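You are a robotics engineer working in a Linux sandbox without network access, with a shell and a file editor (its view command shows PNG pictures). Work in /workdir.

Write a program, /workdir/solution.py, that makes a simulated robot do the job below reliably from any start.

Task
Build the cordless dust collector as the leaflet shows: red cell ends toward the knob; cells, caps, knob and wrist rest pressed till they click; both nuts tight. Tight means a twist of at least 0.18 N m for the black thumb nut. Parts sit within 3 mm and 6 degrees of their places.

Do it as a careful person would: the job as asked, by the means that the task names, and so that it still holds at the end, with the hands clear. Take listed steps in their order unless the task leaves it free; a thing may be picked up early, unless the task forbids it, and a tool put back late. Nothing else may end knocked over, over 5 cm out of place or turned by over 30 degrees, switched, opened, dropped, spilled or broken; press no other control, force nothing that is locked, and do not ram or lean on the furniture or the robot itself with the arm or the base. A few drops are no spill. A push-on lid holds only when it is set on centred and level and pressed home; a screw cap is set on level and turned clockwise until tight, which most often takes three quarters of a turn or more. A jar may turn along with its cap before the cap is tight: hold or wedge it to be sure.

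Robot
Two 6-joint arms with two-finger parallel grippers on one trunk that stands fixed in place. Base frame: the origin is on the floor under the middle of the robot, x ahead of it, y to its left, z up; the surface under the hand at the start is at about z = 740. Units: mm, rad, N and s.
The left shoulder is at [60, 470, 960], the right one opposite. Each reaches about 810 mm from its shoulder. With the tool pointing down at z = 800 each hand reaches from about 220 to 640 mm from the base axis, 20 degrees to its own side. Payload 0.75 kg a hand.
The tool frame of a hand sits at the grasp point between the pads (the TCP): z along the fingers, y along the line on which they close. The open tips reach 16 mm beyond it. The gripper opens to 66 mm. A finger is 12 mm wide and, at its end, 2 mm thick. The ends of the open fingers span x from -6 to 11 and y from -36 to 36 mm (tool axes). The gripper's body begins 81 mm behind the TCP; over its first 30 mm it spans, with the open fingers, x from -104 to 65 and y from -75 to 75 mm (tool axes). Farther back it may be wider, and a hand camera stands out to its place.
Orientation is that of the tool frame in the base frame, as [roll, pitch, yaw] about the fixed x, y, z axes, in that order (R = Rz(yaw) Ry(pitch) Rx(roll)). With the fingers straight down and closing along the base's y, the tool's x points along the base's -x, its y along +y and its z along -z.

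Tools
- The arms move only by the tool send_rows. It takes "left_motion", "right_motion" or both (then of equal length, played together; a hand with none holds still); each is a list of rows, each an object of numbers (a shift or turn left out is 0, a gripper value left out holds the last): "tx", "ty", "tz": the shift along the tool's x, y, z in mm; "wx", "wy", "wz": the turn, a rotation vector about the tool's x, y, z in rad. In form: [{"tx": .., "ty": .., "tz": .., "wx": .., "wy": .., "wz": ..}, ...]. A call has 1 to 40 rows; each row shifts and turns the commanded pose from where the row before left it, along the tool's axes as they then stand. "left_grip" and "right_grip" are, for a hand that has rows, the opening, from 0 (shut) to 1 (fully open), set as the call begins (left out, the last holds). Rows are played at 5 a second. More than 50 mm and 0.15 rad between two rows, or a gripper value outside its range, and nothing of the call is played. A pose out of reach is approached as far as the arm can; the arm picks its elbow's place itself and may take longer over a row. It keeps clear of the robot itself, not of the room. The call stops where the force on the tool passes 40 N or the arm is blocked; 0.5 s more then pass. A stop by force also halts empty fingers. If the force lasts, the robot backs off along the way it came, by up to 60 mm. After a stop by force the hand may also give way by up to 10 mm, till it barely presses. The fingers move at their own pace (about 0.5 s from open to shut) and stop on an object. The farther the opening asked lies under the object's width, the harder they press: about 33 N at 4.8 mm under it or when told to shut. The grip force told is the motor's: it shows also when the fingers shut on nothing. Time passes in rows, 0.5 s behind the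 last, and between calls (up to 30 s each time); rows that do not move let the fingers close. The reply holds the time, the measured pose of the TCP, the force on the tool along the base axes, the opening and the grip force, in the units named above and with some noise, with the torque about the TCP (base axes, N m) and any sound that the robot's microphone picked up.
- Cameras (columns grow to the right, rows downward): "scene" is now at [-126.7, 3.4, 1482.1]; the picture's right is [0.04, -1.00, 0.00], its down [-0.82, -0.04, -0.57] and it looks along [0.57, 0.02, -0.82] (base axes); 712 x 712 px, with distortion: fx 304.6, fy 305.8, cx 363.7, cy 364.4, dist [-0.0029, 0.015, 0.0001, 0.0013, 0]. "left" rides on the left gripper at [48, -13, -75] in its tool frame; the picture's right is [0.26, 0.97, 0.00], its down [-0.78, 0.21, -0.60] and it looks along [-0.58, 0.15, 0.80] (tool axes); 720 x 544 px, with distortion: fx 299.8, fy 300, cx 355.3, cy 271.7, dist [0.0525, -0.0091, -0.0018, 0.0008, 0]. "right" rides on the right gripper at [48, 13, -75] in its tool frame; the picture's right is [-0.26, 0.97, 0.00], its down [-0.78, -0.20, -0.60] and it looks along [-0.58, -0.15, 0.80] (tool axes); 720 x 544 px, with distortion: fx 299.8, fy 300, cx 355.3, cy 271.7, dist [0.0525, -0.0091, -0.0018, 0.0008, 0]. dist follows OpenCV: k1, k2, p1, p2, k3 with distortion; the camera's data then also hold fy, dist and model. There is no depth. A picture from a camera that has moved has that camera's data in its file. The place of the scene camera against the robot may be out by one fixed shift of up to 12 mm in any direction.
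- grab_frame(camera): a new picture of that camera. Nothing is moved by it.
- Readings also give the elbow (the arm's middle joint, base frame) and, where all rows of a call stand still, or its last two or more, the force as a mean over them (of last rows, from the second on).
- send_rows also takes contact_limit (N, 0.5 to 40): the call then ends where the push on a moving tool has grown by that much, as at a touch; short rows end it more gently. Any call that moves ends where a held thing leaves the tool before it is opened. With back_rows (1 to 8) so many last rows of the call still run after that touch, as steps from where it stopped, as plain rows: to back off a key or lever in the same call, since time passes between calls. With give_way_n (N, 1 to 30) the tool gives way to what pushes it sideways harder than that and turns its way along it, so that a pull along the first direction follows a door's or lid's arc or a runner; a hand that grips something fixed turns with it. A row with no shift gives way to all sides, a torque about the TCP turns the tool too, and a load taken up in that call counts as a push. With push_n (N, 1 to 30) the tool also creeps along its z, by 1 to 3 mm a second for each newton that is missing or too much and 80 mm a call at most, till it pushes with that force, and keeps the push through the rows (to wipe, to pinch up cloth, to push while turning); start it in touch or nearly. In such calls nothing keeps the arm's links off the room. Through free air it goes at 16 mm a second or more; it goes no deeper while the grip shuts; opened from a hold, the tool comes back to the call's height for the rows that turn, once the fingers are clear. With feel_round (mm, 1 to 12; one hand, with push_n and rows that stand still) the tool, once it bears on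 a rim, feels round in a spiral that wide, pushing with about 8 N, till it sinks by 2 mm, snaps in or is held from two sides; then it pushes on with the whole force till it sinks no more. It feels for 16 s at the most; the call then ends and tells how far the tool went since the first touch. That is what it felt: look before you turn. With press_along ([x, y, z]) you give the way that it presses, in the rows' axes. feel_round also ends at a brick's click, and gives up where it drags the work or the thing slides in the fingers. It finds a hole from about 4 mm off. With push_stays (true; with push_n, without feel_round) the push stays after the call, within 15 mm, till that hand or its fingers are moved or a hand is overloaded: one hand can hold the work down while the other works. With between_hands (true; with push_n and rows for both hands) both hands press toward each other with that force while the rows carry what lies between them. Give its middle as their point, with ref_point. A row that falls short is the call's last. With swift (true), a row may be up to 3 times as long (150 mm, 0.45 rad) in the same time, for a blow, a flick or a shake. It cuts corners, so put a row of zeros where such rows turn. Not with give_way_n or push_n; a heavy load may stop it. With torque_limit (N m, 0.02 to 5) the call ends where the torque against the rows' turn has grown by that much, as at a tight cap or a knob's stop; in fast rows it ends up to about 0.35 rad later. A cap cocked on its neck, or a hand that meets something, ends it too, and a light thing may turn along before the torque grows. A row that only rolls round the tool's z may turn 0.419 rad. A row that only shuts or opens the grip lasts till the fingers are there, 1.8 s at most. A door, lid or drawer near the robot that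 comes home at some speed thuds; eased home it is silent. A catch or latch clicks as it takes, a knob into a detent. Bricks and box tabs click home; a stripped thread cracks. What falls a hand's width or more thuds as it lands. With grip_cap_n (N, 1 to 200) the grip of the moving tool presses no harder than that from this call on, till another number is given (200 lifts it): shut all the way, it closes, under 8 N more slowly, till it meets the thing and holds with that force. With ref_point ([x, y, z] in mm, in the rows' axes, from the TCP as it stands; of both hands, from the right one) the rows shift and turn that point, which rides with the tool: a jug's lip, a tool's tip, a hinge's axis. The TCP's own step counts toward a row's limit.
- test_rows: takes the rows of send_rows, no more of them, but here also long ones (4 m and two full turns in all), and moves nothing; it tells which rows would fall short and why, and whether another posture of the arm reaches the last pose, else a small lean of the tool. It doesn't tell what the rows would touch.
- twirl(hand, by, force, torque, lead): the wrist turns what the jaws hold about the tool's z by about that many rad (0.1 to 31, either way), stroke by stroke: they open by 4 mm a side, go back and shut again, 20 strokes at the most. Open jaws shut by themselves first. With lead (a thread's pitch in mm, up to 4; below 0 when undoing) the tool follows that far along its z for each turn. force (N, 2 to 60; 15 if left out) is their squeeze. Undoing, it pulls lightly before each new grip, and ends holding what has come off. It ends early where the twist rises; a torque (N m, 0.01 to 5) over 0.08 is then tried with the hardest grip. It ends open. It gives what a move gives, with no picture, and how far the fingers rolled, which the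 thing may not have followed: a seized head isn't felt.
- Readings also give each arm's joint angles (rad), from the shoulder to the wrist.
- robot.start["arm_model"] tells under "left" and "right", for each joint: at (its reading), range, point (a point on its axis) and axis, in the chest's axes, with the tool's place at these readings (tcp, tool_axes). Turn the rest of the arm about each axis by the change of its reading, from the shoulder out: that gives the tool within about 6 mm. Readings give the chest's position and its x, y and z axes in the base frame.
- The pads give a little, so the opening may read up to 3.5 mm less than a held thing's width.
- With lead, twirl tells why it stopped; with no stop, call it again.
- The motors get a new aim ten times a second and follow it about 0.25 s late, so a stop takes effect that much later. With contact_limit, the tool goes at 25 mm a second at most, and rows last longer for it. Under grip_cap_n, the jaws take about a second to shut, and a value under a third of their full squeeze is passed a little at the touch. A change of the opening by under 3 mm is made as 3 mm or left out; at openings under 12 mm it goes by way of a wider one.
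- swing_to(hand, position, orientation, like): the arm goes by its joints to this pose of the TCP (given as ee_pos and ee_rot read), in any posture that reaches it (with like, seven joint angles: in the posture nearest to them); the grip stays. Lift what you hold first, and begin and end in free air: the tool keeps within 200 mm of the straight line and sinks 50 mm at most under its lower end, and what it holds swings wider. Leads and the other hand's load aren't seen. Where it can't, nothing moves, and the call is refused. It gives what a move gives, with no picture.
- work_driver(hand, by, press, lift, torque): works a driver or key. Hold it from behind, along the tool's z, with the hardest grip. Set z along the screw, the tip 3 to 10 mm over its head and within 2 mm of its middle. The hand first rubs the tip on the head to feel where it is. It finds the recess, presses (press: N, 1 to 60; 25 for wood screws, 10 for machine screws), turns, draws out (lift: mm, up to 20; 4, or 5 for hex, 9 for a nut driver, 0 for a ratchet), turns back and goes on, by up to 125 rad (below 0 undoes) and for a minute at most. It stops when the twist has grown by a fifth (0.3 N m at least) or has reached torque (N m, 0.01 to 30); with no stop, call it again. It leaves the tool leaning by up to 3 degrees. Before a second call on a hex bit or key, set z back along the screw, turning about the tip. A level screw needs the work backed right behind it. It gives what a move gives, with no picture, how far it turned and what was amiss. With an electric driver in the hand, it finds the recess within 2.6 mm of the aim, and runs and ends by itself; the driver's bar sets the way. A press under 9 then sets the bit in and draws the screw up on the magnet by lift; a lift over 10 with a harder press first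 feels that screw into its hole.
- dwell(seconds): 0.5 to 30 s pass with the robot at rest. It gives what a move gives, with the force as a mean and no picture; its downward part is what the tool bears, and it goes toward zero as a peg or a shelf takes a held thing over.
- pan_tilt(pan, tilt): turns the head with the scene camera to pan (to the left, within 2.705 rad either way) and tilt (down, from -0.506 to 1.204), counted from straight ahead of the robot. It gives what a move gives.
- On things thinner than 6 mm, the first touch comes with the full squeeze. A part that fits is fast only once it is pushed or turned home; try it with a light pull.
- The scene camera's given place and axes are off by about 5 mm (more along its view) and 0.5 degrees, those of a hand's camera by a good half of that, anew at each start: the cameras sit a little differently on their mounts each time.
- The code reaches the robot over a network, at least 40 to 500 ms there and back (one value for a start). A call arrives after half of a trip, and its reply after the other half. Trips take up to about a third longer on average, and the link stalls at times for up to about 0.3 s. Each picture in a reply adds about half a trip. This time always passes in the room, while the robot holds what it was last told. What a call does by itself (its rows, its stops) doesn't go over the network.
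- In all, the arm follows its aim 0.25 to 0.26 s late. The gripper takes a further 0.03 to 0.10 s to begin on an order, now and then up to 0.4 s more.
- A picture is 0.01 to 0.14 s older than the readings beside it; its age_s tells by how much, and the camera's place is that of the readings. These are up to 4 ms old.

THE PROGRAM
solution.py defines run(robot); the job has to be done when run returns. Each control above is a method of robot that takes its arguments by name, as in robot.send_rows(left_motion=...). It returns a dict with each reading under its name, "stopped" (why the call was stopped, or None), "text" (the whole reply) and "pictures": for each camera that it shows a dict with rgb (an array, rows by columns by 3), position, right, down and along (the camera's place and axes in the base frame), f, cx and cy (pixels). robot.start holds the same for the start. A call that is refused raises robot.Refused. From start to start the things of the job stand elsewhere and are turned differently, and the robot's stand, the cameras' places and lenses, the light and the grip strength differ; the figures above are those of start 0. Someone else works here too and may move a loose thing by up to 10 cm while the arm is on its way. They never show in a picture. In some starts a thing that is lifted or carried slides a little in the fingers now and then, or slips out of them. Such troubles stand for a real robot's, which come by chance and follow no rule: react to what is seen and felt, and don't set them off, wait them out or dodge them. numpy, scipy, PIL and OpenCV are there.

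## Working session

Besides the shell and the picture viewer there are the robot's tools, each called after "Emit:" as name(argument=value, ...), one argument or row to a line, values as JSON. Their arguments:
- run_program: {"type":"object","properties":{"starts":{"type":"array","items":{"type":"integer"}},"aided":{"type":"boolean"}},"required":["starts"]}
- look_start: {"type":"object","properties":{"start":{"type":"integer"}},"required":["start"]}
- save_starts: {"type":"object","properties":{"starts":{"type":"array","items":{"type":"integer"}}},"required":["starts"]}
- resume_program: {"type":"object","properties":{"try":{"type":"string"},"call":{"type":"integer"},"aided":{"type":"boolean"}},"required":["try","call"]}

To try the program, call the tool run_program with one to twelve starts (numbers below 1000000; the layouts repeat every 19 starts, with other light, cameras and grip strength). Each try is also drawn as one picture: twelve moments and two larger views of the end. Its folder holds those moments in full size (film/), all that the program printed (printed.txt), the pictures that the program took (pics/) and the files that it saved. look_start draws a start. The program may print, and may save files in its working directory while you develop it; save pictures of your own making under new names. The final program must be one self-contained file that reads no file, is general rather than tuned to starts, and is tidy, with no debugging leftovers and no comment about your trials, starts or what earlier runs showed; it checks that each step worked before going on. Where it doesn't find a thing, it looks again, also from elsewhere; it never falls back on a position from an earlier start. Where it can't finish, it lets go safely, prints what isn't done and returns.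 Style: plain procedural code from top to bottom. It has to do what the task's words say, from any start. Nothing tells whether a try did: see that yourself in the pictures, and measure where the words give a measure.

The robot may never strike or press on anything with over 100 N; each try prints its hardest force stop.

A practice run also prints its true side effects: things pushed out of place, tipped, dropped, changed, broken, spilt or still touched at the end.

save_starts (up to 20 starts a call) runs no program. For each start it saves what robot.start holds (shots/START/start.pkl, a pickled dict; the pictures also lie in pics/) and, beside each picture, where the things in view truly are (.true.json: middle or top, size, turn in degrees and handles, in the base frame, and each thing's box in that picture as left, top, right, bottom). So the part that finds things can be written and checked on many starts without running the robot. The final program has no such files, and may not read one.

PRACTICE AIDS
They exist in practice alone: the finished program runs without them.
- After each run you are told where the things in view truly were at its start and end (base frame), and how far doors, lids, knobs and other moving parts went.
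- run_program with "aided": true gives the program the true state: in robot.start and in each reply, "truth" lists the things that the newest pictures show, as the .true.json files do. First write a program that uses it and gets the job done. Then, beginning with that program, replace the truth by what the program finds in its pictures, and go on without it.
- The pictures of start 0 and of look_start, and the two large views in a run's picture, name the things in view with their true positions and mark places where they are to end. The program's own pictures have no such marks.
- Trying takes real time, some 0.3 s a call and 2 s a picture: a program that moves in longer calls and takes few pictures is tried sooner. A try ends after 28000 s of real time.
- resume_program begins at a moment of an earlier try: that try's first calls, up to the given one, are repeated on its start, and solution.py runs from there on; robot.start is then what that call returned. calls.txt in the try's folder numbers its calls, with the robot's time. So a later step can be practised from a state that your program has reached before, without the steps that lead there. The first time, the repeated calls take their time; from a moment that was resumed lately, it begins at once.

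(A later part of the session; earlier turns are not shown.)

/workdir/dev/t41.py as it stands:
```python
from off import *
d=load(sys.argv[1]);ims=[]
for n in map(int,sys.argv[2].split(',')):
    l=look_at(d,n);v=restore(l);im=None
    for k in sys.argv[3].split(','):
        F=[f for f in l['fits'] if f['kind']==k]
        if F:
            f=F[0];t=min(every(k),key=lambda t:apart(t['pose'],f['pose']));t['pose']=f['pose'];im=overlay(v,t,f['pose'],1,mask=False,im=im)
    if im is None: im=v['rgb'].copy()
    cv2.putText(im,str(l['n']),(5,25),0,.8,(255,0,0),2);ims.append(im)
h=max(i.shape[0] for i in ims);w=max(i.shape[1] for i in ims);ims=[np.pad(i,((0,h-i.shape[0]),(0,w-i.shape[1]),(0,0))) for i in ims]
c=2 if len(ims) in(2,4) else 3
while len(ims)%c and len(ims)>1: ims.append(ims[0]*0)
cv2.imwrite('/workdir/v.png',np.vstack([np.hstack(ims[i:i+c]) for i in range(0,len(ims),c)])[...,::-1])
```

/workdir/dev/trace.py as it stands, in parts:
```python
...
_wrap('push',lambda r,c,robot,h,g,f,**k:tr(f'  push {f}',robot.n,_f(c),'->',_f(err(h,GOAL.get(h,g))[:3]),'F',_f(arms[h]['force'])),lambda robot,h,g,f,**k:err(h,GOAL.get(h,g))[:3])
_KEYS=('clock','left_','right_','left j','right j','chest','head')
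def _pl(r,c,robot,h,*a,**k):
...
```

View /workdir/v.png

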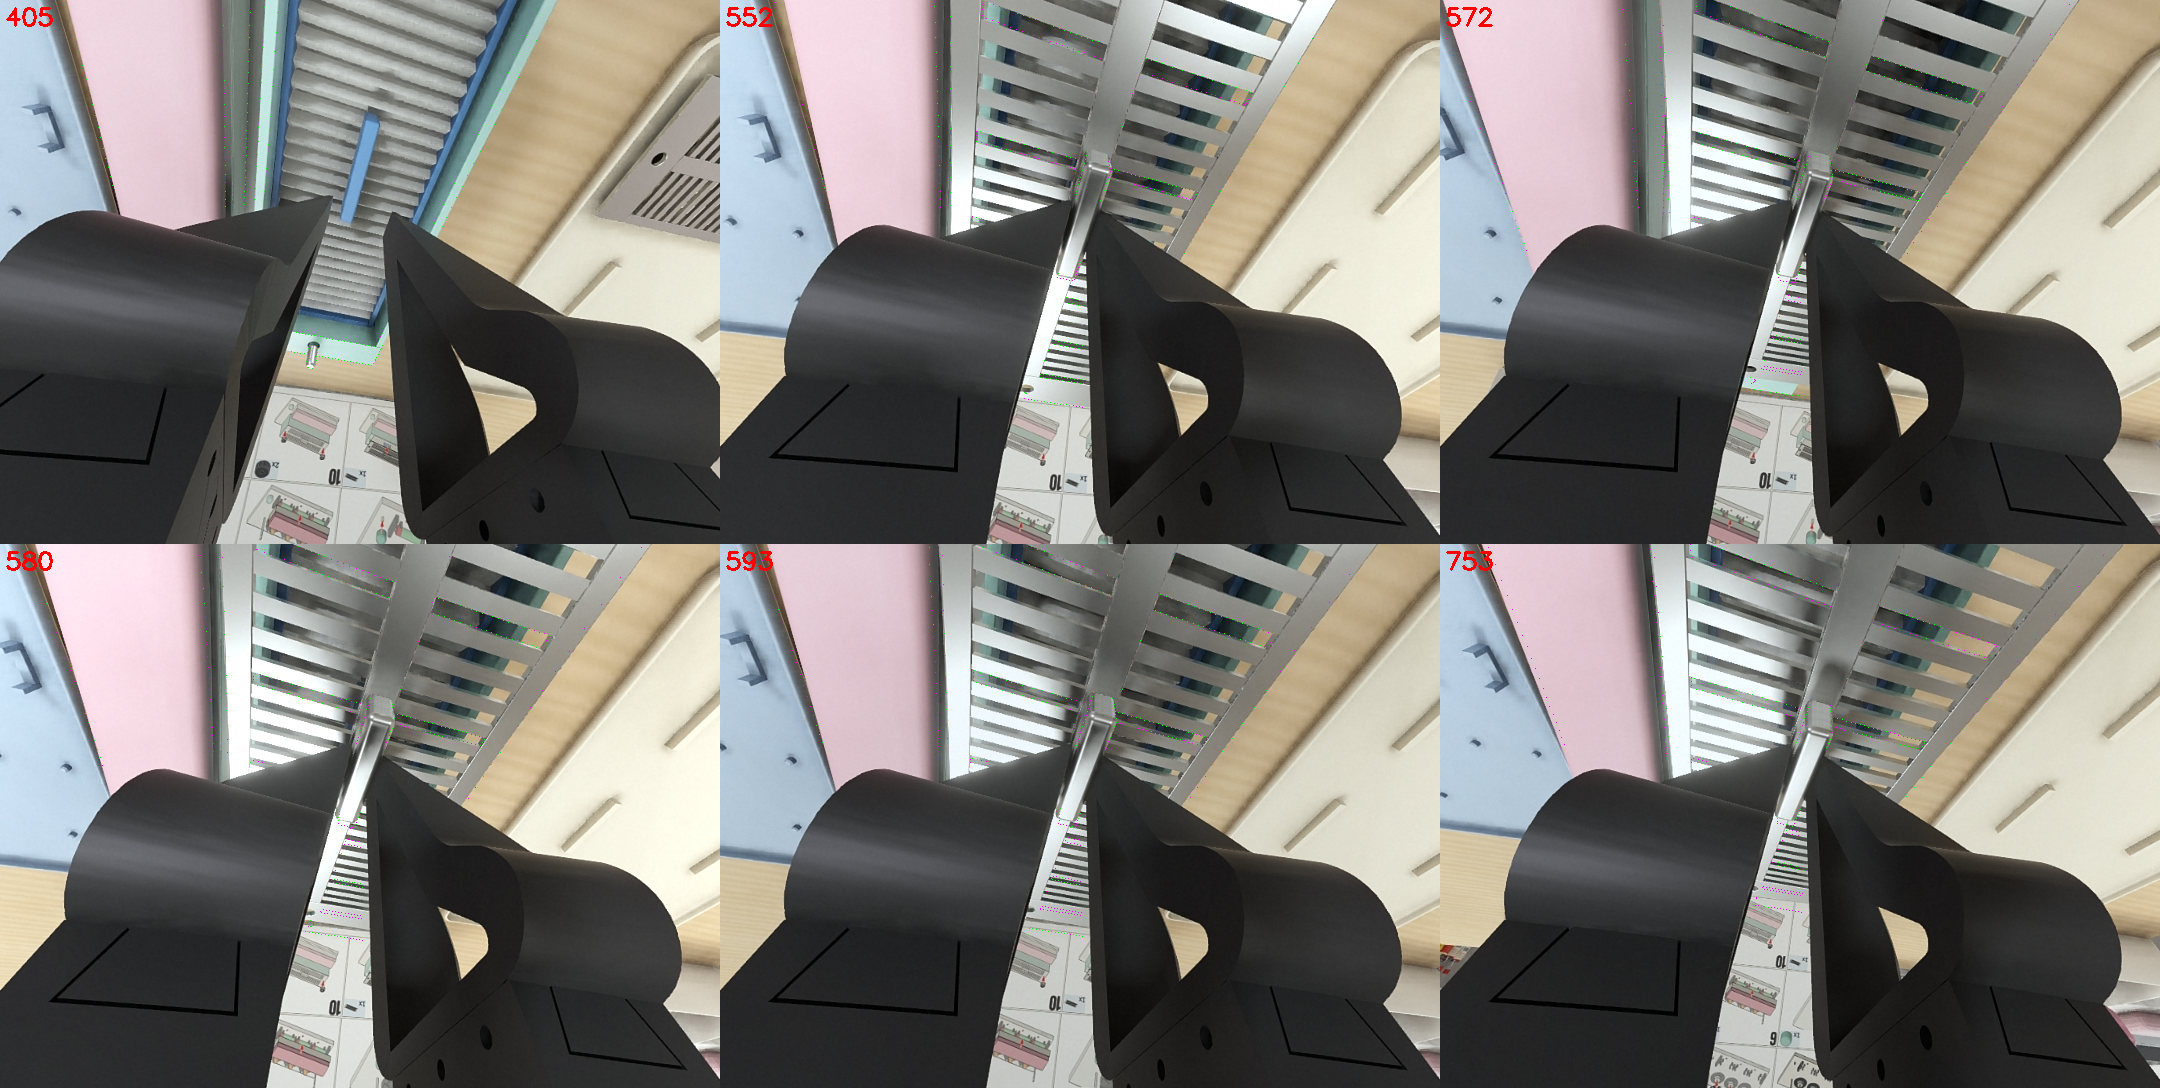

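View /workdir/runs/035_start41/film.png

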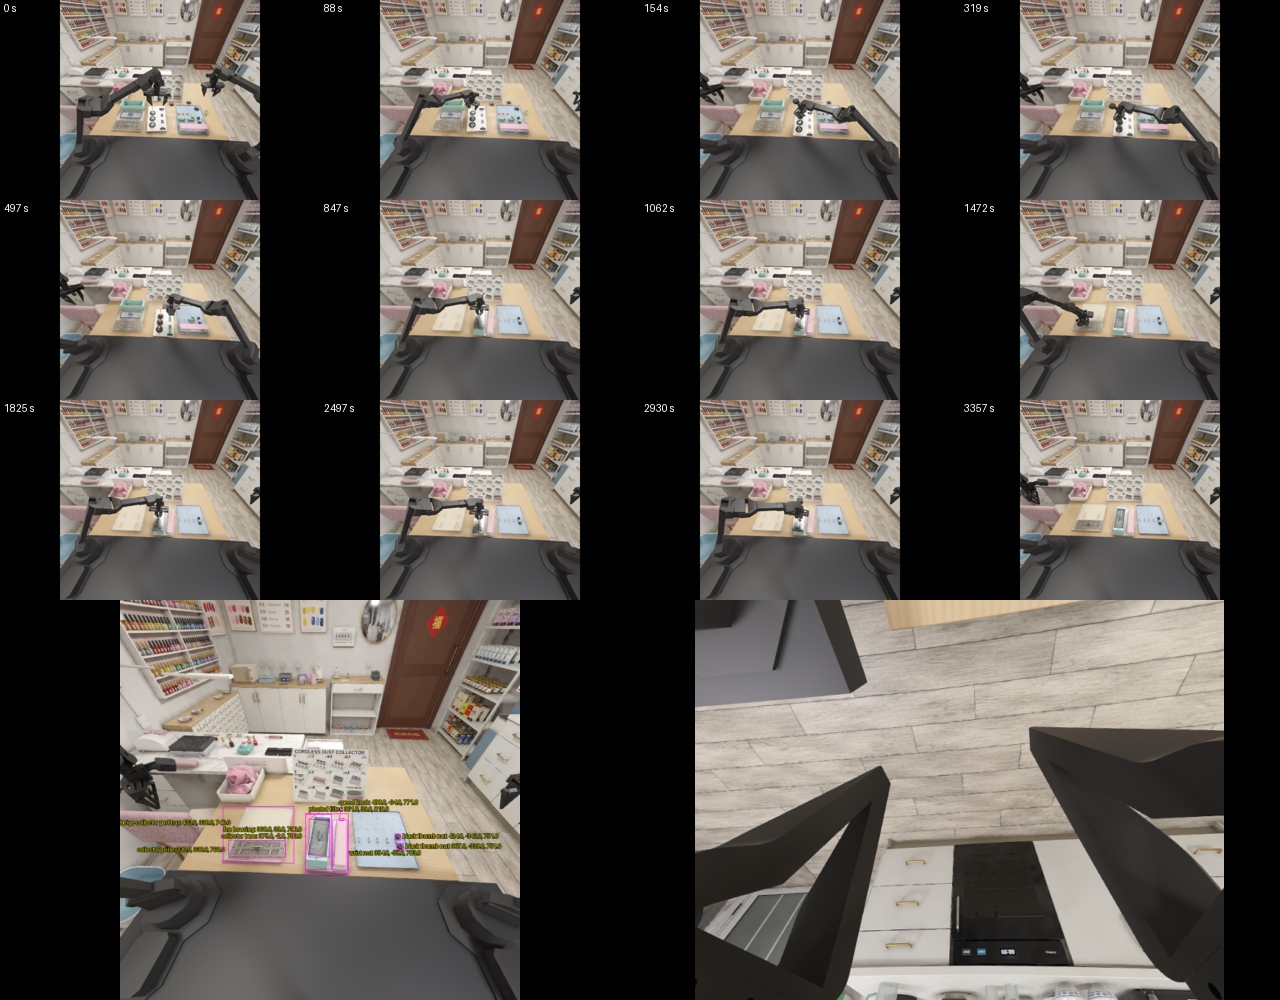

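```bash
cd /workdir && awk '/PLAN cell/{p=1} p' runs/035_start43/trace.txt | cut -c1-230 | head -150
```

```text
PLAN cell cost 0.6 right lean 8 [436.0 -302.0] ->  [56.0 -54.0] call 192 t 325.6
## 201 Trying again: the fingers did not get down beside the cell.
PLAN cell cost 0.7 right lean 7 [453.4 -120.5] ->  [56.0 -54.0] call 204 t 347.5
 grasp 209 [0.0 -0.5 0.3 -0.4 0.4 -0.2] 16.3
  push 5 221 [0.3 -0.6 7.9] -> [0.1 -1.3 4.9] F [8.9 7.7 6.5]
  TEXT 223 heard: snap
  off_seat 227 cell 0.7 0.82/64 [0.2 0.2 -0.4 0.2 0.6 -0.3] clicked
CP 227 install cell
PLAN cell cost 0.3 right lean 0 [453.5 -210.1] ->  [-92.0 -54.0] call 227 t 381.2
 grasp 234 [0.8 -0.9 1.1 -0.2 0.0 0.1] 16.3
  push 5 246 [-0.6 0.4 6.7] -> [-0.6 -0.2 5.3] F [-3.0 -5.4 7.1]
  TEXT 248 heard: snap
  push 10 248 [-0.3 0.2 4.3] -> [-0.2 -0.4 -0.2] F [-0.1 -1.7 12.4]
  off_seat 252 cell 1.4 0.93/75 [0.3 -0.2 0.9 0.1 1.0 -0.4] clicked
CP 252 install cell
PLAN cell cost 5.8 right lean 14 [431.9 -304.4] ->  [-18.0 -54.0] call 252 t 416.7
## 262 Trying again: the fingers did not get down beside the cell.
PLAN cell cost 10.3 right lean 1 [438.4 -307.7] ->  [-18.0 -54.0] call 265 t 441.6
## 273 Trying again: the fingers did not get down beside the cell.
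PLAN cell cost 15.3 right lean 2 [440.8 -307.3] ->  [-18.0 -54.0] call 276 t 461.3
 notice cell True 0.93/69 [7.4 3.6 -0.2]
## 284 Trying again: the fingers did not get down beside the cell.
PLAN cell cost 20.3 right lean 2 [448.1 -303.6] ->  [-18.0 -54.0] call 287 t 481.2
  TEXT 294 stops so far: 1, the hardest at 40 N | row 2 (right hand): the force on the tool passed its limit at 40 N (the readings are from after the stop)
  TEXT 295 stops so far: 1, the hardest at 40 N
## 295 Trying again: the fingers did not get down beside the cell.
  TEXT 296 stops so far: 1, the hardest at 40 N
  TEXT 297 stops so far: 1, the hardest at 40 N
  TEXT 299 stops so far: 1, the hardest at 40 N
PLAN cell cost 25.3 right lean 3 [454.9 -300.8] ->  [-18.0 -54.0] call 299 t 502.2
  TEXT 300 stops so far: 1, the hardest at 40 N
 notice cell True 0.96/69 [8.4 1.5 0.4]
  TEXT 302 stops so far: 1, the hardest at 40 N
  TEXT 303 stops so far: 1, the hardest at 40 N
  TEXT 304 stops so far: 1, the hardest at 40 N
  TEXT 305 stops so far: 1, the hardest at 40 N
  TEXT 306 stops so far: 1, the hardest at 40 N
  TEXT 307 stops so far: 1, the hardest at 40 N
  TEXT 308 stops so far: 1, the hardest at 40 N
 grasp 308 [-0.0 0.5 -1.6 -0.1 -0.0 -0.0] 16.3
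  TEXT 309 stops so far: 1, the hardest at 40 N
  held 0.76/63 [2.9 0.0 0.3 0.0 -1.1 -0.6]
  TEXT 311 stops so far: 1, the hardest at 40 N
  TEXT 312 stops so far: 1, the hardest at 40 N
  TEXT 314 stops so far: 1, the hardest at 40 N
  TEXT 316 stops so far: 1, the hardest at 40 N
  TEXT 317 stops so far: 1, the hardest at 40 N
  TEXT 318 stops so far: 1, the hardest at 40 N
  TEXT 319 stops so far: 1, the hardest at 40 N
  TEXT 320 stops so far: 1, the hardest at 40 N
  push 5 320 [0.6 0.1 6.2] -> [0.6 -0.3 4.9] F [1.7 2.2 8.4]
  TEXT 321 stops so far: 1, the hardest at 40 N
  TEXT 322 heard: snap | stops so far: 1, the hardest at 40 N
  push 10 322 [0.8 0.1 4.2] -> [0.9 -0.3 -0.6] F [-2.2 -1.8 12.1]
  TEXT 323 stops so far: 1, the hardest at 40 N
  TEXT 324 stops so far: 1, the hardest at 40 N
  TEXT 325 stops so far: 1, the hardest at 40 N
  off_seat 326 cell 1.1 0.90/75 [0.2 0.1 -1.0 0.1 0.1 -0.7] clicked
CP 326 install cell
PLAN knob cost 2.5 right lean 27 [529.5 -358.7] ->  [126.0 -54.0] call 326 t 541.5
  TEXT 327 stops so far: 1, the hardest at 40 N
  TEXT 329 stops so far: 1, the hardest at 40 N
  TEXT 331 stops so far: 1, the hardest at 40 N
  TEXT 332 stops so far: 1, the hardest at 40 N
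  TEXT 333 stops so far: 1, the hardest at 40 N
  TEXT 334 stops so far: 1, the hardest at 40 N
 grasp 334 [1.8 1.5 1.4 0.2 -0.2 -0.1] 22.8
  TEXT 335 stops so far: 1, the hardest at 40 N
  TEXT 337 stops so far: 1, the hardest at 40 N
  TEXT 339 stops so far: 1, the hardest at 40 N
  TEXT 341 stops so far: 1, the hardest at 40 N
  TEXT 343 stops so far: 1, the hardest at 40 N
  TEXT 344 stops so far: 1, the hardest at 40 N
  TEXT 345 stops so far: 1, the hardest at 40 N
  TEXT 346 stops so far: 1, the hardest at 40 N
  push 5 346 [-0.4 -0.7 6.3] -> [-1.6 -3.1 0.5] F [1.9 -0.7 3.7]
  TEXT 347 heard: snap | stops so far: 1, the hardest at 40 N
  push 10 347 [-1.6 -3.1 0.5] -> [-0.9 -3.0 -1.3] F [4.0 2.9 15.6]
  TEXT 348 stops so far: 1, the hardest at 40 N
  TEXT 349 stops so far: 1, the hardest at 40 N
  TEXT 350 stops so far: 1, the hardest at 40 N
  off_seat 351 knob 0.1 1.00/32 [0.0 -0.1 -0.1 -0.0 0.0 0.1] clicked
CP 351 install knob
PLAN rest cost 0.1 right lean 0 [367.0 -207.4] ->  [-18.0 -54.0] call 351 t 594.0
  TEXT 352 stops so far: 1, the hardest at 40 N
  TEXT 353 stops so far: 1, the hardest at 40 N
 notice rest False 0.44/57 [0.0 0.0 0.0]
## 354 Trying again: the rest is not where it was.
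  TEXT 355 stops so far: 1, the hardest at 40 N
  TEXT 356 stops so far: 1, the hardest at 40 N
  TEXT 357 stops so far: 1, the hardest at 40 N
FOUND None rest[390.0 -204.0 744.0]
PLAN rest cost 0.1 right lean 0 [390.0 -204.0] ->  [-18.0 -54.0] call 358 t 608.8
  TEXT 359 stops so far: 1, the hardest at 40 N
 notice rest True 0.74/78 [1.4 15.2 -0.6]
  TEXT 361 stops so far: 1, the hardest at 40 N
  TEXT 362 stops so far: 1, the hardest at 40 N
  TEXT 363 stops so far: 1, the hardest at 40 N
  TEXT 364 stops so far: 1, the hardest at 40 N
 grasp 364 [0.6 -0.4 0.4 -0.2 -0.3 0.1] 55.5
  TEXT 365 stops so far: 1, the hardest at 40 N
  held 0.57/47 [0.0 0.2 0.0 -0.0 -0.1 -0.3]
  TEXT 367 stops so far: 1, the hardest at 40 N
  TEXT 368 stops so far: 1, the hardest at 40 N
  TEXT 370 stops so far: 1, the hardest at 40 N
  base 0.92/67 [1.0 0.5 -0.3 0.0 0.0 0.8]
  TEXT 372 stops so far: 1, the hardest at 40 N
  TEXT 373 stops so far: 1, the hardest at 40 N
  TEXT 374 stops so far: 1, the hardest at 40 N
  TEXT 375 stops so far: 1, the hardest at 40 N
  TEXT 376 stops so far: 1, the hardest at 40 N
  push 5 376 [-1.1 0.9 14.6] -> [-0.7 0.6 12.2] F [6.7 9.0 8.1]
  TEXT 377 stops so far: 1, the hardest at 40 N
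  TEXT 378 stops so far: 1, the hardest at 40 N
  sway 0.04 378 [-0.4 0.9 11.9] -> [2.8 -3.9 9.0 -0.4 0.1 -0.3] F [2.7 0.1 3.9]
  TEXT 379 stops so far: 1, the hardest at 40 N
  TEXT 380 stops so far: 1, the hardest at 40 N
  push 10 380 [4.2 -3.4 0.3] -> [4.2 -3.9 -0.4] F [-2.4 -4.0 12.4]
  TEXT 381 stops so far: 1, the hardest at 40 N
  push 18 381 [4.2 -3.9 -0.4] -> [4.3 -3.8 -0.5] F [-3.9 -6.9 20.2]
  TEXT 382 stops so far: 1, the hardest at 40 N
  push 26 382 [4.3 -3.8 -0.5] -> [4.4 -3.9 -0.5] F [-3.9 -5.0 27.7]
  TEXT 383 stops so far: 1, the hardest at 40 N
  push 32 383 [4.4 -3.9 -0.5] -> [4.3 -3.9 -1.1] F [3.9 3.6 32.5]
  TEXT 384 stops so far: 1, the hardest at 40 N
  TEXT 385 stops so far: 1, the hardest at 40 N
  TEXT 386 stops so far: 1, the hardest at 40 N
  base 0.76/67 [-1.5 -3.8 0.8 -0.0 0.1 -0.0]
  off_seat 387 rest 0.7 0.71/62 [0.0 -0.1 -0.6 0.1 0.0 0.5] 
  TEXT 388 stops so far: 1, the hardest at 40 N
  TEXT 389 stops so far: 1, the hardest at 40 N
  TEXT 390 stops so far: 1, the hardest at 40 N
  TEXT 391 stops so far: 1, the hardest at 40 N
  push 10 391 [-0.5 -3.2 24.3] -> [-0.5 -3.4 24.3] F [-0.8 -0.3 13.6]
  TEXT 392 stops so far: 1, the hardest at 40 N
  push 18 392 [-0.5 -3.4 24.3] -> [-0.3 -3.4 24.3] F [4.5 4.0 23.4]
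  TEXT 393 stops so far: 1, the hardest at 40 N
  push 26 393 [-0.3 -3.4 24.3] -> [-0.2 -3.5 24.3] F [3.3 4.4 31.9]
  TEXT 394 stops so far: 1, the hardest at 40 N
  push 32 394 [-0.2 -3.5 24.3] -> [-0.1 -3.6 24.3] F [2.4 2.6 37.2]
  TEXT 395 stops so far: 2, the hardest at 57 N | row 1 (right hand): the force on the tool passed its limit at 57 N (the readings are from after the stop)
  poked 396 False
  off_seat 397 rest inf 0.00/0 [0.0 0.0 0.0 0.0 -0.0 0.0] 
  TEXT 398 stops so far: 2, the hardest at 57 N
  TEXT 399 stops so far: 2, the hardest at 57 N
  off_seat 400 rest 2.7 0.74/61 [-0.0 2.7 -0.7 -1.2 0.1 1.2] 
  TEXT 401 stops so far: 2, the hardest at 57 N
  off_seat 402 rest inf 0.51/87 [-0.0 2.2 -0.6 -1.6 0.0 1.4] 
## 402 Trying again: the rest is not home.
  TEXT 403 stops so far: 2, the hardest at 57 N
```

```bash
cd /workdir && cat > dev/tt.sh <<'E'
# tt.sh RUN PATTERN LINES
awk "/$2/{p=1} p" /workdir/runs/$1/trace.txt | sed -E 's/( \| )?stops so far: [0-9]+, the hardest at [0-9]+ N//' | grep -vE '^  TEXT [0-9]+ *$' | cut -c1-200 | head -${3:-60}
E
sed -i "s/_KEYS=('clock',/_KEYS=('stops so far','clock',/" dev/trace.py; bash dev/tt.sh 035_start43 "## 402" 110
```

```text
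## 402 Trying again: the rest is not home.
PLAN rest cost 0.1 right lean 1 [401.2 -31.0] ->  [-18.0 -54.0] call 404 t 685.3
 notice rest True 0.92/92 [-11.4 -1.8 0.4]
 grasp 410 [0.1 -1.2 -0.5 -0.2 -0.1 0.1] 55.5
  push 5 422 [0.6 0.6 17.1] -> [-0.7 -1.1 9.4] F [2.2 3.8 1.9]
  push 10 425 [0.1 -0.0 1.3] -> [0.1 -0.7 0.1] F [-1.3 -2.3 11.5]
  TEXT 426 heard: snap
  push 18 426 [0.1 -0.7 0.1] -> [0.2 -0.6 -1.0] F [0.8 0.8 17.4]
  off_seat 430 rest 0.4 0.94/90 [0.1 -0.3 -0.2 -0.4 0.0 -0.1] clicked
CP 430 install rest
DRAG? 3.1 2 (10+70j) 8.6
 grasp 437 [0.6 0.7 0.3 0.2 -0.1 0.5] 24.7
  base 0.80/208 [1.3 -1.4 -0.1 0.1 0.1 3.3]
 dragged [2.8 65.8] 11.9
DRAG? -0.0 2 0j 0.0
CP 443 arrange ('housing', 'filter', 'grille', 'nut')
PLAN housing cost 0.2 left lean 0 [602.0 418.0] ->  [-18.0 40.0] call 443 t 746.3
 notice housing True 0.82/272 [2.2 -9.5 0.2]
 grasp 450 [0.1 0.7 0.8 -0.1 0.1 0.1] 3.4
  push 5 462 [0.3 -1.9 85.3] -> [-2.2 -0.1 77.7] F [-1.0 1.8 1.2]
  push 4 471 [-0.3 -0.6 1.6] -> [-0.9 -0.3 -0.0] F [-4.1 5.2 5.0]
  off_seat 475 housing 0.8 0.63/169 [-0.5 0.6 -0.1 -0.1 -0.1 -0.0] 
CP 475 install housing
PLAN filter cost 0.2 left lean 0 [488.0 408.0] ->  [-18.0 40.0] call 475 t 792.5
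 grasp 484 [1.0 -0.6 -0.1 -0.2 -0.0 -0.2] 4.9
  push 5 496 [1.1 0.3 26.2] -> [-0.3 1.0 22.2] F [-0.3 1.8 3.4]
  sway 0.04 499 [1.3 -1.1 13.6] -> [-2.4 -1.1 11.1 -0.1 0.3 0.0] F [2.4 -1.1 1.7]
  sway 0.06 502 [-0.2 -1.3 3.0] -> [-1.3 0.3 0.3 0.2 0.3 0.1] F [0.0 0.6 1.4]
  push 4 503 [-1.3 0.3 0.3] -> [-1.3 -0.2 0.4] F [-0.1 0.9 9.0]
  off_seat 507 filter 0.9 0.96/103 [-0.8 -0.4 0.4 0.1 -0.1 -0.0] 
CP 507 install filter
PLAN grille cost 0.2 left lean 0 [382.0 408.0] ->  [-18.0 40.0] call 507 t 852.9
 grasp 513 [-0.6 -0.7 -1.0 0.0 0.4 0.1] 7.2
  held 0.64/180 [0.2 -0.1 -0.2 0.1 -0.2 0.3]
## 517 Trying again: the grille slipped out.
PLAN grille cost 24.1 left lean 0 [418.5 149.1] ->  [-18.0 40.0] call 521 t 882.3
 notice grille False 0.50/42 [0.0 0.0 0.0]
## 523 Trying again: the grille is not where it was.
FOUND None grille[426.0 204.0 740.0]
PLAN grille cost 2.8 left lean 0 [426.0 204.0] ->  [-18.0 40.0] call 527 t 896.1
 notice grille False 0.47/173 [0.0 0.0 0.0]
## 529 Trying again: the grille is not where it was.
FOUND None grille[438.0 206.0 740.0]
PLAN grille cost 3.2 left lean 8 [438.0 206.0] ->  [-18.0 40.0] call 533 t 911.1
 notice grille False 0.44/173 [0.0 0.0 0.0]
## 535 Trying again: the grille is not where it was.
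FOUND None grille[414.0 200.0 740.0]
PLAN grille cost 3.3 left lean 8 [414.0 200.0] ->  [-18.0 40.0] call 539 t 925.7
 notice grille False 0.46/196 [0.0 0.0 0.0]
## 541 Trying again: the grille is not where it was.
FOUND None grille[402.0 198.0 740.0]
PLAN grille cost 2.9 left lean 8 [402.0 198.0] ->  [-18.0 40.0] call 545 t 940.3
 notice grille False 0.47/192 [0.0 0.0 0.0]
## 547 Trying again: the grille is not where it was.
FOUND None grille[450.0 208.0 740.0]
PLAN grille cost 3.5 left lean 0 [450.0 208.0] ->  [-18.0 40.0] call 551 t 954.7
 notice grille False 0.48/155 [0.0 0.0 0.0]
## 553 Trying again: the grille is not where it was.
FOUND None grille[426.0 200.0 740.0]
PLAN grille cost 24.1 left lean 0 [426.0 200.0] ->  [-18.0 40.0] call 557 t 968.9
 notice grille False 0.29/105 [0.0 0.0 0.0]
## 559 Trying again: the grille is not where it was.
## 559 Gave up: the grille is not where it was. Not fitted: grille, nut.
cpu 27.61932106
```

```bash
cd /workdir && bash dev/tt.sh 035_start46 "PLAN knob" 60; echo ======; bash dev/tt.sh 035_start55 "PLAN rest" 120
```

```text
PLAN knob cost 0.7 right lean 15 [494.0 -326.0] ->  [126.0 -54.0] call 351 t 516.7
 grasp 359 [-0.1 -1.5 -0.4 -0.2 0.2 0.2] 23.1
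  push 5 371 [0.3 2.6 11.4] -> [-0.2 1.7 9.5] F [-1.6 -5.2 8.8]
  TEXT 372 the right : [-1.4, -5.1, -9.0] | row 3 (right hand): sank
  at [0.0 -0.3 1.2 -0.1 0.8 0.0]
  TEXT 375 right hand out of reach, approached as far as the arm can: row 2 (row 2: the arm would meet the robot's body; short by 7.0 mm and 0.017 rad)
  push 10 375 [-0.9 -0.4 1.0] -> [-0.9 -0.4 0.8] F [1.1 1.3 8.6]
  TEXT 376 right hand out of reach, approached as far as the arm can: row 2 (row 2: the arm would meet the robot's body; short by 5.0 mm and 0.017 rad)
  push 18 376 [-0.9 -0.4 0.8] -> [-0.9 -0.4 0.8] F [2.5 4.5 8.6]
  TEXT 377 right hand out of reach, approached as far as the arm can: row 3 (row 3: the arm would meet the robot's body; short by 18.0 mm and 0.052 rad)
  push 26 377 [-0.9 -0.4 0.8] -> [-1.1 -0.5 0.8] F [-1.3 -7.7 9.7]
  TEXT 378 right hand out of reach, approached as far as the arm can: row 3 (row 3: the arm would meet the robot's body; short by 14.0 mm and 0.035 rad)
  push 32 378 [-1.1 -0.5 0.8] -> [-1.6 -1.2 0.9] F [-2.6 -9.5 8.3]
  TEXT 380 heard: thud
  base 0.90/217 [-0.7 -4.3 -0.1 -0.1 0.1 -0.6]
  off_seat 383 knob inf 0.00/0 [0.0 0.0 0.0 0.0 0.0 0.0] 
  off_seat 385 knob inf 0.00/0 [0.0 0.0 0.0 0.0 -0.0 0.0] 
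  off_seat 387 knob inf 0.00/0 [0.0 0.0 0.0 0.0 -0.0 -0.0] 
## 387 Trying again: the knob is not home.
PLAN knob cost 0.1 left lean 0 [253.5 111.0] ->  [126.0 -54.0] call 389 t 575.6
 notice knob False 0.00/0 [0.0 0.0 0.0]
## 391 Trying again: the knob is not where it was.
FOUND None knob[500.0 328.0 744.0]
PLAN knob cost 23.4 left lean 15 [500.0 328.0] ->  [126.0 -54.0] call 395 t 590.2
 notice knob False 0.40/8 [0.0 0.0 0.0]
## 398 Trying again: the knob is not where it was.
FOUND None knob[492.0 338.0 744.0]
PLAN knob cost 23.3 left lean 8 [492.0 338.0] ->  [126.0 -54.0] call 402 t 606.6
 notice knob False 0.00/0 [0.0 0.0 0.0]
## 404 Trying again: the knob is not where it was.
FOUND left knob[542.0 324.0 744.0]
PLAN knob cost 24.1 left lean 0 [542.0 324.0] ->  [126.0 -54.0] call 410 t 620.5
 notice knob False 0.33/6 [0.0 0.0 0.0]
## 412 Trying again: the knob is not where it was.
FOUND left knob[598.0 326.0 744.0]
PLAN knob cost 24.1 left lean 0 [598.0 326.0] ->  [126.0 -54.0] call 418 t 633.2
 notice knob False 0.38/8 [0.0 0.0 0.0]
## 420 Trying again: the knob is not where it was.
FOUND left knob[554.0 326.0 744.0]
PLAN knob cost 24.1 left lean 0 [554.0 326.0] ->  [126.0 -54.0] call 426 t 647.7
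 notice knob False 0.32/6 [0.0 0.0 0.0]
## 428 Trying again: the knob is not where it was.
FOUND left knob[512.0 328.0 744.0]
PLAN knob cost 24.1 left lean 0 [512.0 328.0] ->  [126.0 -54.0] call 434 t 661.5
 notice knob False 0.42/8 [0.0 0.0 0.0]
## 436 Trying again: the knob is not where it was.
## 436 Gave up: the knob is not where it was. Not fitted: knob, rest, housing, filter, grille, nut.
cpu 19.469957709
======
PLAN rest cost 0.1 right lean 0 [305.8 -203.2] ->  [-18.0 -54.0] call 301 t 457.4
 notice rest True 0.74/81 [0.5 15.7 1.0]
 grasp 308 [1.3 0.9 1.4 0.0 -0.0 0.5] 55.6
  held 0.59/55 [0.1 0.1 -0.3 -0.0 -0.1 -0.0]
  held 0.63/57 [0.2 0.0 0.0 -0.0 -0.4 -0.0]
  push 5 320 [0.2 0.0 12.1] -> [-0.1 -0.2 11.6] F [-4.0 -4.5 5.2]
  sway 0.04 322 [0.7 0.3 11.7] -> [10.0 -7.3 9.3 -0.3 -0.3 -1.9] F [-0.8 -7.0 0.9]
  sway 0.06 324 [10.3 -6.0 8.1] -> [4.8 -5.2 2.9 -0.6 0.3 -0.8] F [-3.9 -8.4 0.6]
  push 10 326 [4.8 -3.3 -0.5] -> [5.1 -3.2 -1.0] F [4.8 2.8 15.0]
  push 18 327 [5.1 -3.2 -1.0] -> [5.2 -3.4 -1.3] F [3.3 0.3 20.2]
  push 26 328 [5.2 -3.4 -1.3] -> [5.1 -3.6 -1.4] F [4.2 0.0 24.9]
  push 32 329 [5.1 -3.6 -1.4] -> [5.2 -3.6 -1.5] F [3.3 -2.2 30.4]
  base 0.93/114 [-7.3 -2.8 0.0 -0.0 0.1 1.3]
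  off_seat 333 rest 1.3 0.71/65 [0.0 -0.8 -0.4 0.2 -0.4 -1.1] 
  push 10 338 [-6.8 -4.8 21.0] -> [-6.8 -4.8 21.0] F [5.4 6.0 13.7]
  push 18 339 [-6.8 -4.8 21.0] -> [-6.7 -4.9 20.9] F [5.1 3.5 20.5]
  push 26 340 [-6.7 -4.9 20.9] -> [-6.6 -5.0 20.9] F [3.7 0.6 24.7]
  push 32 341 [-6.6 -5.0 20.9] -> [-6.5 -5.0 20.9] F [7.7 7.7 34.2]
  poked 342 False
  off_seat 343 rest inf 0.07/8 [-0.3 -3.1 -1.6 1.2 -0.2 -0.3] 
  off_seat 346 rest inf 0.07/7 [0.0 -2.8 -0.8 1.2 -0.4 0.6] 
  off_seat 348 rest 6.3 0.68/113 [-0.6 -2.1 -2.1 6.7 0.1 -3.1] 
## 348 Trying again: the rest is not home.
PLAN rest cost 0.1 right lean 7 [340.1 -35.9] ->  [-18.0 -54.0] call 350 t 542.6
 notice rest True 0.86/96 [-10.6 -1.4 2.3]
 grasp 356 [-0.3 0.3 0.4 0.3 -0.1 0.3] 55.6
  held 0.73/65 [6.0 1.0 -0.8 -0.1 7.3 0.9]
  held 0.75/65 [-1.3 -0.4 -0.8 0.1 2.8 -0.3]
  base 0.92/108 [-9.0 -5.6 0.1 -0.1 0.1 -1.8]
  held 0.72/64 [1.2 0.0 0.4 -0.0 -2.6 0.0]
  push 5 368 [1.1 1.5 13.9] -> [-2.0 0.4 8.7] F [3.0 4.0 6.4]
  sway 0.04 371 [-1.0 1.9 3.9] -> [-0.9 1.7 2.7 0.4 0.4 -0.2] F [4.0 8.4 2.4]
  push 10 373 [-0.9 1.8 2.6] -> [-0.2 0.3 -0.2] F [-1.6 -4.5 12.9]
  push 18 374 [-0.2 0.3 -0.2] -> [0.1 -0.1 -1.3] F [6.1 6.7 20.9]
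  push 26 375 [0.1 -0.1 -1.3] -> [-0.3 -0.4 -1.7] F [2.9 -1.8 26.6]
  push 32 376 [-0.3 -0.4 -1.7] -> [-0.3 -0.4 -2.1] F [4.5 -1.4 29.1]
  off_seat 380 rest 1.6 0.75/77 [0.0 -1.6 -0.4 -0.3 -0.1 -0.8] 
  push 10 386 [12.5 -1.1 23.1] -> [12.3 -1.2 23.0] F [1.6 -0.8 12.7]
  push 18 387 [12.3 -1.2 23.0] -> [12.4 -1.3 22.8] F [2.9 0.1 18.6]
  push 26 388 [12.4 -1.3 22.8] -> [12.5 -1.5 22.7] F [7.7 5.4 30.1]
  push 32 389 [12.5 -1.5 22.7] -> [12.6 -2.2 22.8] F [8.3 6.3 31.3]
  poked 390 False
  base 0.96/110 [-2.0 -2.7 0.0 -0.0 0.1 -0.4]
  off_seat 391 rest inf 0.06/7 [-0.4 -1.4 -2.2 0.7 0.3 1.5] 
  off_seat 394 rest inf 0.00/0 [0.0 0.0 0.0 0.0 0.0 -0.0] 
  off_seat 396 rest 6.5 0.56/102 [0.0 -3.8 -2.4 4.0 0.9 -3.0] 
## 396 Trying again: the rest is not home.
PLAN rest cost 0.1 right lean 4 [328.2 -45.0] ->  [-18.0 -54.0] call 398 t 618.3
 notice rest True 0.71/70 [13.5 -1.9 1.9]
 grasp 404 [2.8 -0.2 0.2 -0.1 -0.2 -0.3] 55.6
  held 0.63/57 [-2.2 0.3 1.2 -0.1 8.3 0.4]
  held 0.59/57 [2.0 -0.1 -0.1 -0.0 -4.6 -0.5]
  base 0.91/104 [-6.4 -6.0 -0.1 -0.1 0.2 -2.5]
  held 0.64/60 [1.7 0.1 -0.1 -0.0 -3.9 -0.0]
  push 5 416 [1.4 1.4 19.3] -> [1.4 1.5 17.6] F [6.0 6.1 15.2]
  TEXT 417 the right : [0.8, -1.6, -4.8] | row 3 (right hand): sank
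  held 0.65/59 [2.6 -0.1 0.3 -0.1 -5.8 -0.1]
  sway 0.04 420 [2.7 0.6 12.4] -> [5.2 -1.1 12.2 0.1 -0.4 -0.9] F [-0.5 -3.7 9.4]
  sway 0.06 422 [5.3 -1.1 12.0] -> [6.3 -2.6 11.5 -0.2 -0.2 -0.9] F [-3.8 -10.3 10.9]
  held 0.60/56 [10.4 -0.5 1.5 -0.1 -5.8 -0.4]
  push 5 432 [8.7 -2.7 18.7] -> [8.8 -2.8 17.5] F [11.9 5.8 10.4]
  TEXT 433 the right : [-1.0, 6.5, -6.0] | row 3 (right hand): sank
  held 0.66/65 [1.8 -0.1 0.8 -0.1 -4.2 -0.3]
  sway 0.04 436 [7.9 1.4 12.4] -> [10.1 -3.9 11.3 -0.4 -0.6 -1.5] F [-4.2 -8.1 12.0]
  sway 0.06 438 [10.2 -3.4 11.3] -> [10.6 -4.4 10.8 -0.1 -0.8 -1.4] F [-3.5 -8.0 10.8]
  held 0.76/57 [9.4 -0.1 2.8 -0.1 -6.9 0.0]
  push 5 448 [14.3 -6.2 18.3] -> [14.5 -7.1 15.4] F [10.1 2.9 9.2]
  TEXT 449 the right : [-1.2, 7.8, -4.4]
  held 0.90/61 [5.1 -0.4 2.2 -0.4 -4.8 -1.1]
  sway 0.04 453 [15.9 0.5 10.5] -> [14.2 -3.1 9.2 -0.2 -1.8 -0.8] F [1.9 -2.4 21.1]
  sway 0.06 455 [14.3 -3.1 9.0] -> [9.6 -3.1 5.8 -0.8 -1.3 -0.5] F [-0.7 -1.5 19.1]
  held 0.94/48 [0.2 -0.4 7.3 -0.1 -7.7 -1.0]
  push 5 465 [6.4 -2.2 17.0] -> [6.7 -2.1 16.4] F [11.7 10.9 11.8]
  TEXT 466 the right : [0.0, 2.3, -4.6] | row 3 (right hand): sank
  held 0.98/52 [0.9 0.1 0.9 0.2 -3.0 0.2]
  sway 0.04 469 [6.2 -0.3 10.9] -> [8.5 -2.5 10.2 -0.8 -1.2 -1.0] F [-7.0 -7.1 12.8]
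  sway 0.06 471 [8.5 -2.6 10.1] -> [8.4 -3.3 9.1 -0.9 -1.1 -1.1] F [-8.0 -6.7 12.8]
  held 0.66/35 [0.6 0.6 0.8 0.3 -2.1 0.6]
  push 5 481 [5.9 -2.6 13.8] -> [5.9 -2.8 13.4] F [2.9 -0.1 12.4]
  sway 0.04 483 [6.3 -2.3 13.0] -> [5.6 -2.3 10.0 -0.9 -1.4 -0.9] F [-6.2 -8.0 9.1]
  sway 0.06 485 [5.8 -1.2 10.2] -> [5.0 -3.0 9.4 -0.9 -1.1 -1.1] F [-3.1 -5.8 12.0]
  held 0.96/47 [-7.0 -0.5 3.1 -0.0 -9.6 -0.2]
  TEXT 491 right hand out of reach, approached as far as the arm can: row 1 (row 1: joint 2 at its end (1 is at the shoulder); short by 5.0 mm and 0.017 rad)
  push 5 494 [-5.1 2.3 20.8] -> [-5.1 1.3 19.2] F [1.1 3.4 13.9]
  TEXT 495 right hand out of reach, approached as far as the arm can: row 3 (row 3: joint 2 at its end (1 is at the shoulder); short by 0.0 mm and 0.0 rad) | the right : [0.5, 0.0, -2.8]
  TEXT 497 right hand out of reach, approached as far as the arm can: row 3 (row 3: joint 2 at its end (1 is at the shoulder); short by 4.0 mm and 0.035 rad)
  TEXT 501 right hand out of reach, approached as far as the arm can: row 1 (row 1: joint 2 at its end (1 is at the shoulder); short by 5.0 mm and 0.017 rad)
  TEXT 505 right hand out of reach, approached as far as the arm can: row 1 (row 1: joint 2 at its end (1 is at the shoulder); short by 7.0 mm and 0.017 rad)
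  push 5 505 [-2.8 -0.4 21.6] -> [-2.8 -0.5 21.6] F [7.8 8.9 8.2]
  TEXT 506 right hand out of reach, approached as far as the arm can: row 3 (row 3: joint 2 at its end (1 is at the shoulder); short by 0.0 mm and 0.0 rad) | the right : [-1.4, -0.3, -0.1]
  TEXT 512 right hand out of reach, approached as far as the arm can: row 1 (row 1: joint 2 at its end (1 is at the shoulder); short by 4.0 mm and 0.017 rad)
  TEXT 515 right hand out of reach, approached as far as the arm can: row 3 (row 3: joint 2 at its end (1 is at the shoulder); short by 4.0 mm and 0.0 rad)
  push 5 516 [-0.9 -2.0 20.6] -> [-1.1 -1.8 17.7] F [7.7 10.9 13.6]
  TEXT 517 right hand out of reach, approached as far as the arm can: row 3 (row 3: joint 2 at its end (1 is at the shoulder); short by 0.0 mm and 0.0 rad) | the right : [-1.8, -0.4, -0.1]
## 520 Trying again: the rest does not go in.
## 521 Trying again: a pose is out of reach.
## 522 Trying again: a pose is out of reach.
## 523 Trying again: a pose is out of reach.
## 524 Trying again: a pose is out of reach.
## 525 Trying again: a pose is out of reach.
## 525 Gave up: a pose is out of reach. Not fitted: rest, housing, filter, grille, nut.
## 526 CRASH Traceback (most recent call last):
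  File "solution.py", line 1801, in run
    try: _run(robot)
         ~~~~^^^^^^^
  File "solution.py", line 1690, in run
    free_hands(robot)
    ~~~~~~~~~~^^^^^^^
  File "solution.py", line 1652, in free_hands
    travel(robot, hand, at(z=25) @ goal)
    ~~~~~~^^^^^^^^^^^^^^^^^^^^^^^^^^^^^^
  File "solution.py", line 816, in travel
    raise Trouble('a pose is out of reach')
<run_path>.Trouble: a pose is out of reach

cpu 19.864643702000002
```

```bash
cd /workdir && python3 dev/t41.py 035_start46 365,373,383,385,387,394 knob,base; cp v.png v1.png; python3 dev/t41.py 035_start43 353,360,366,406 rest; cp v.png v2.png
```

```text
(no output)
```

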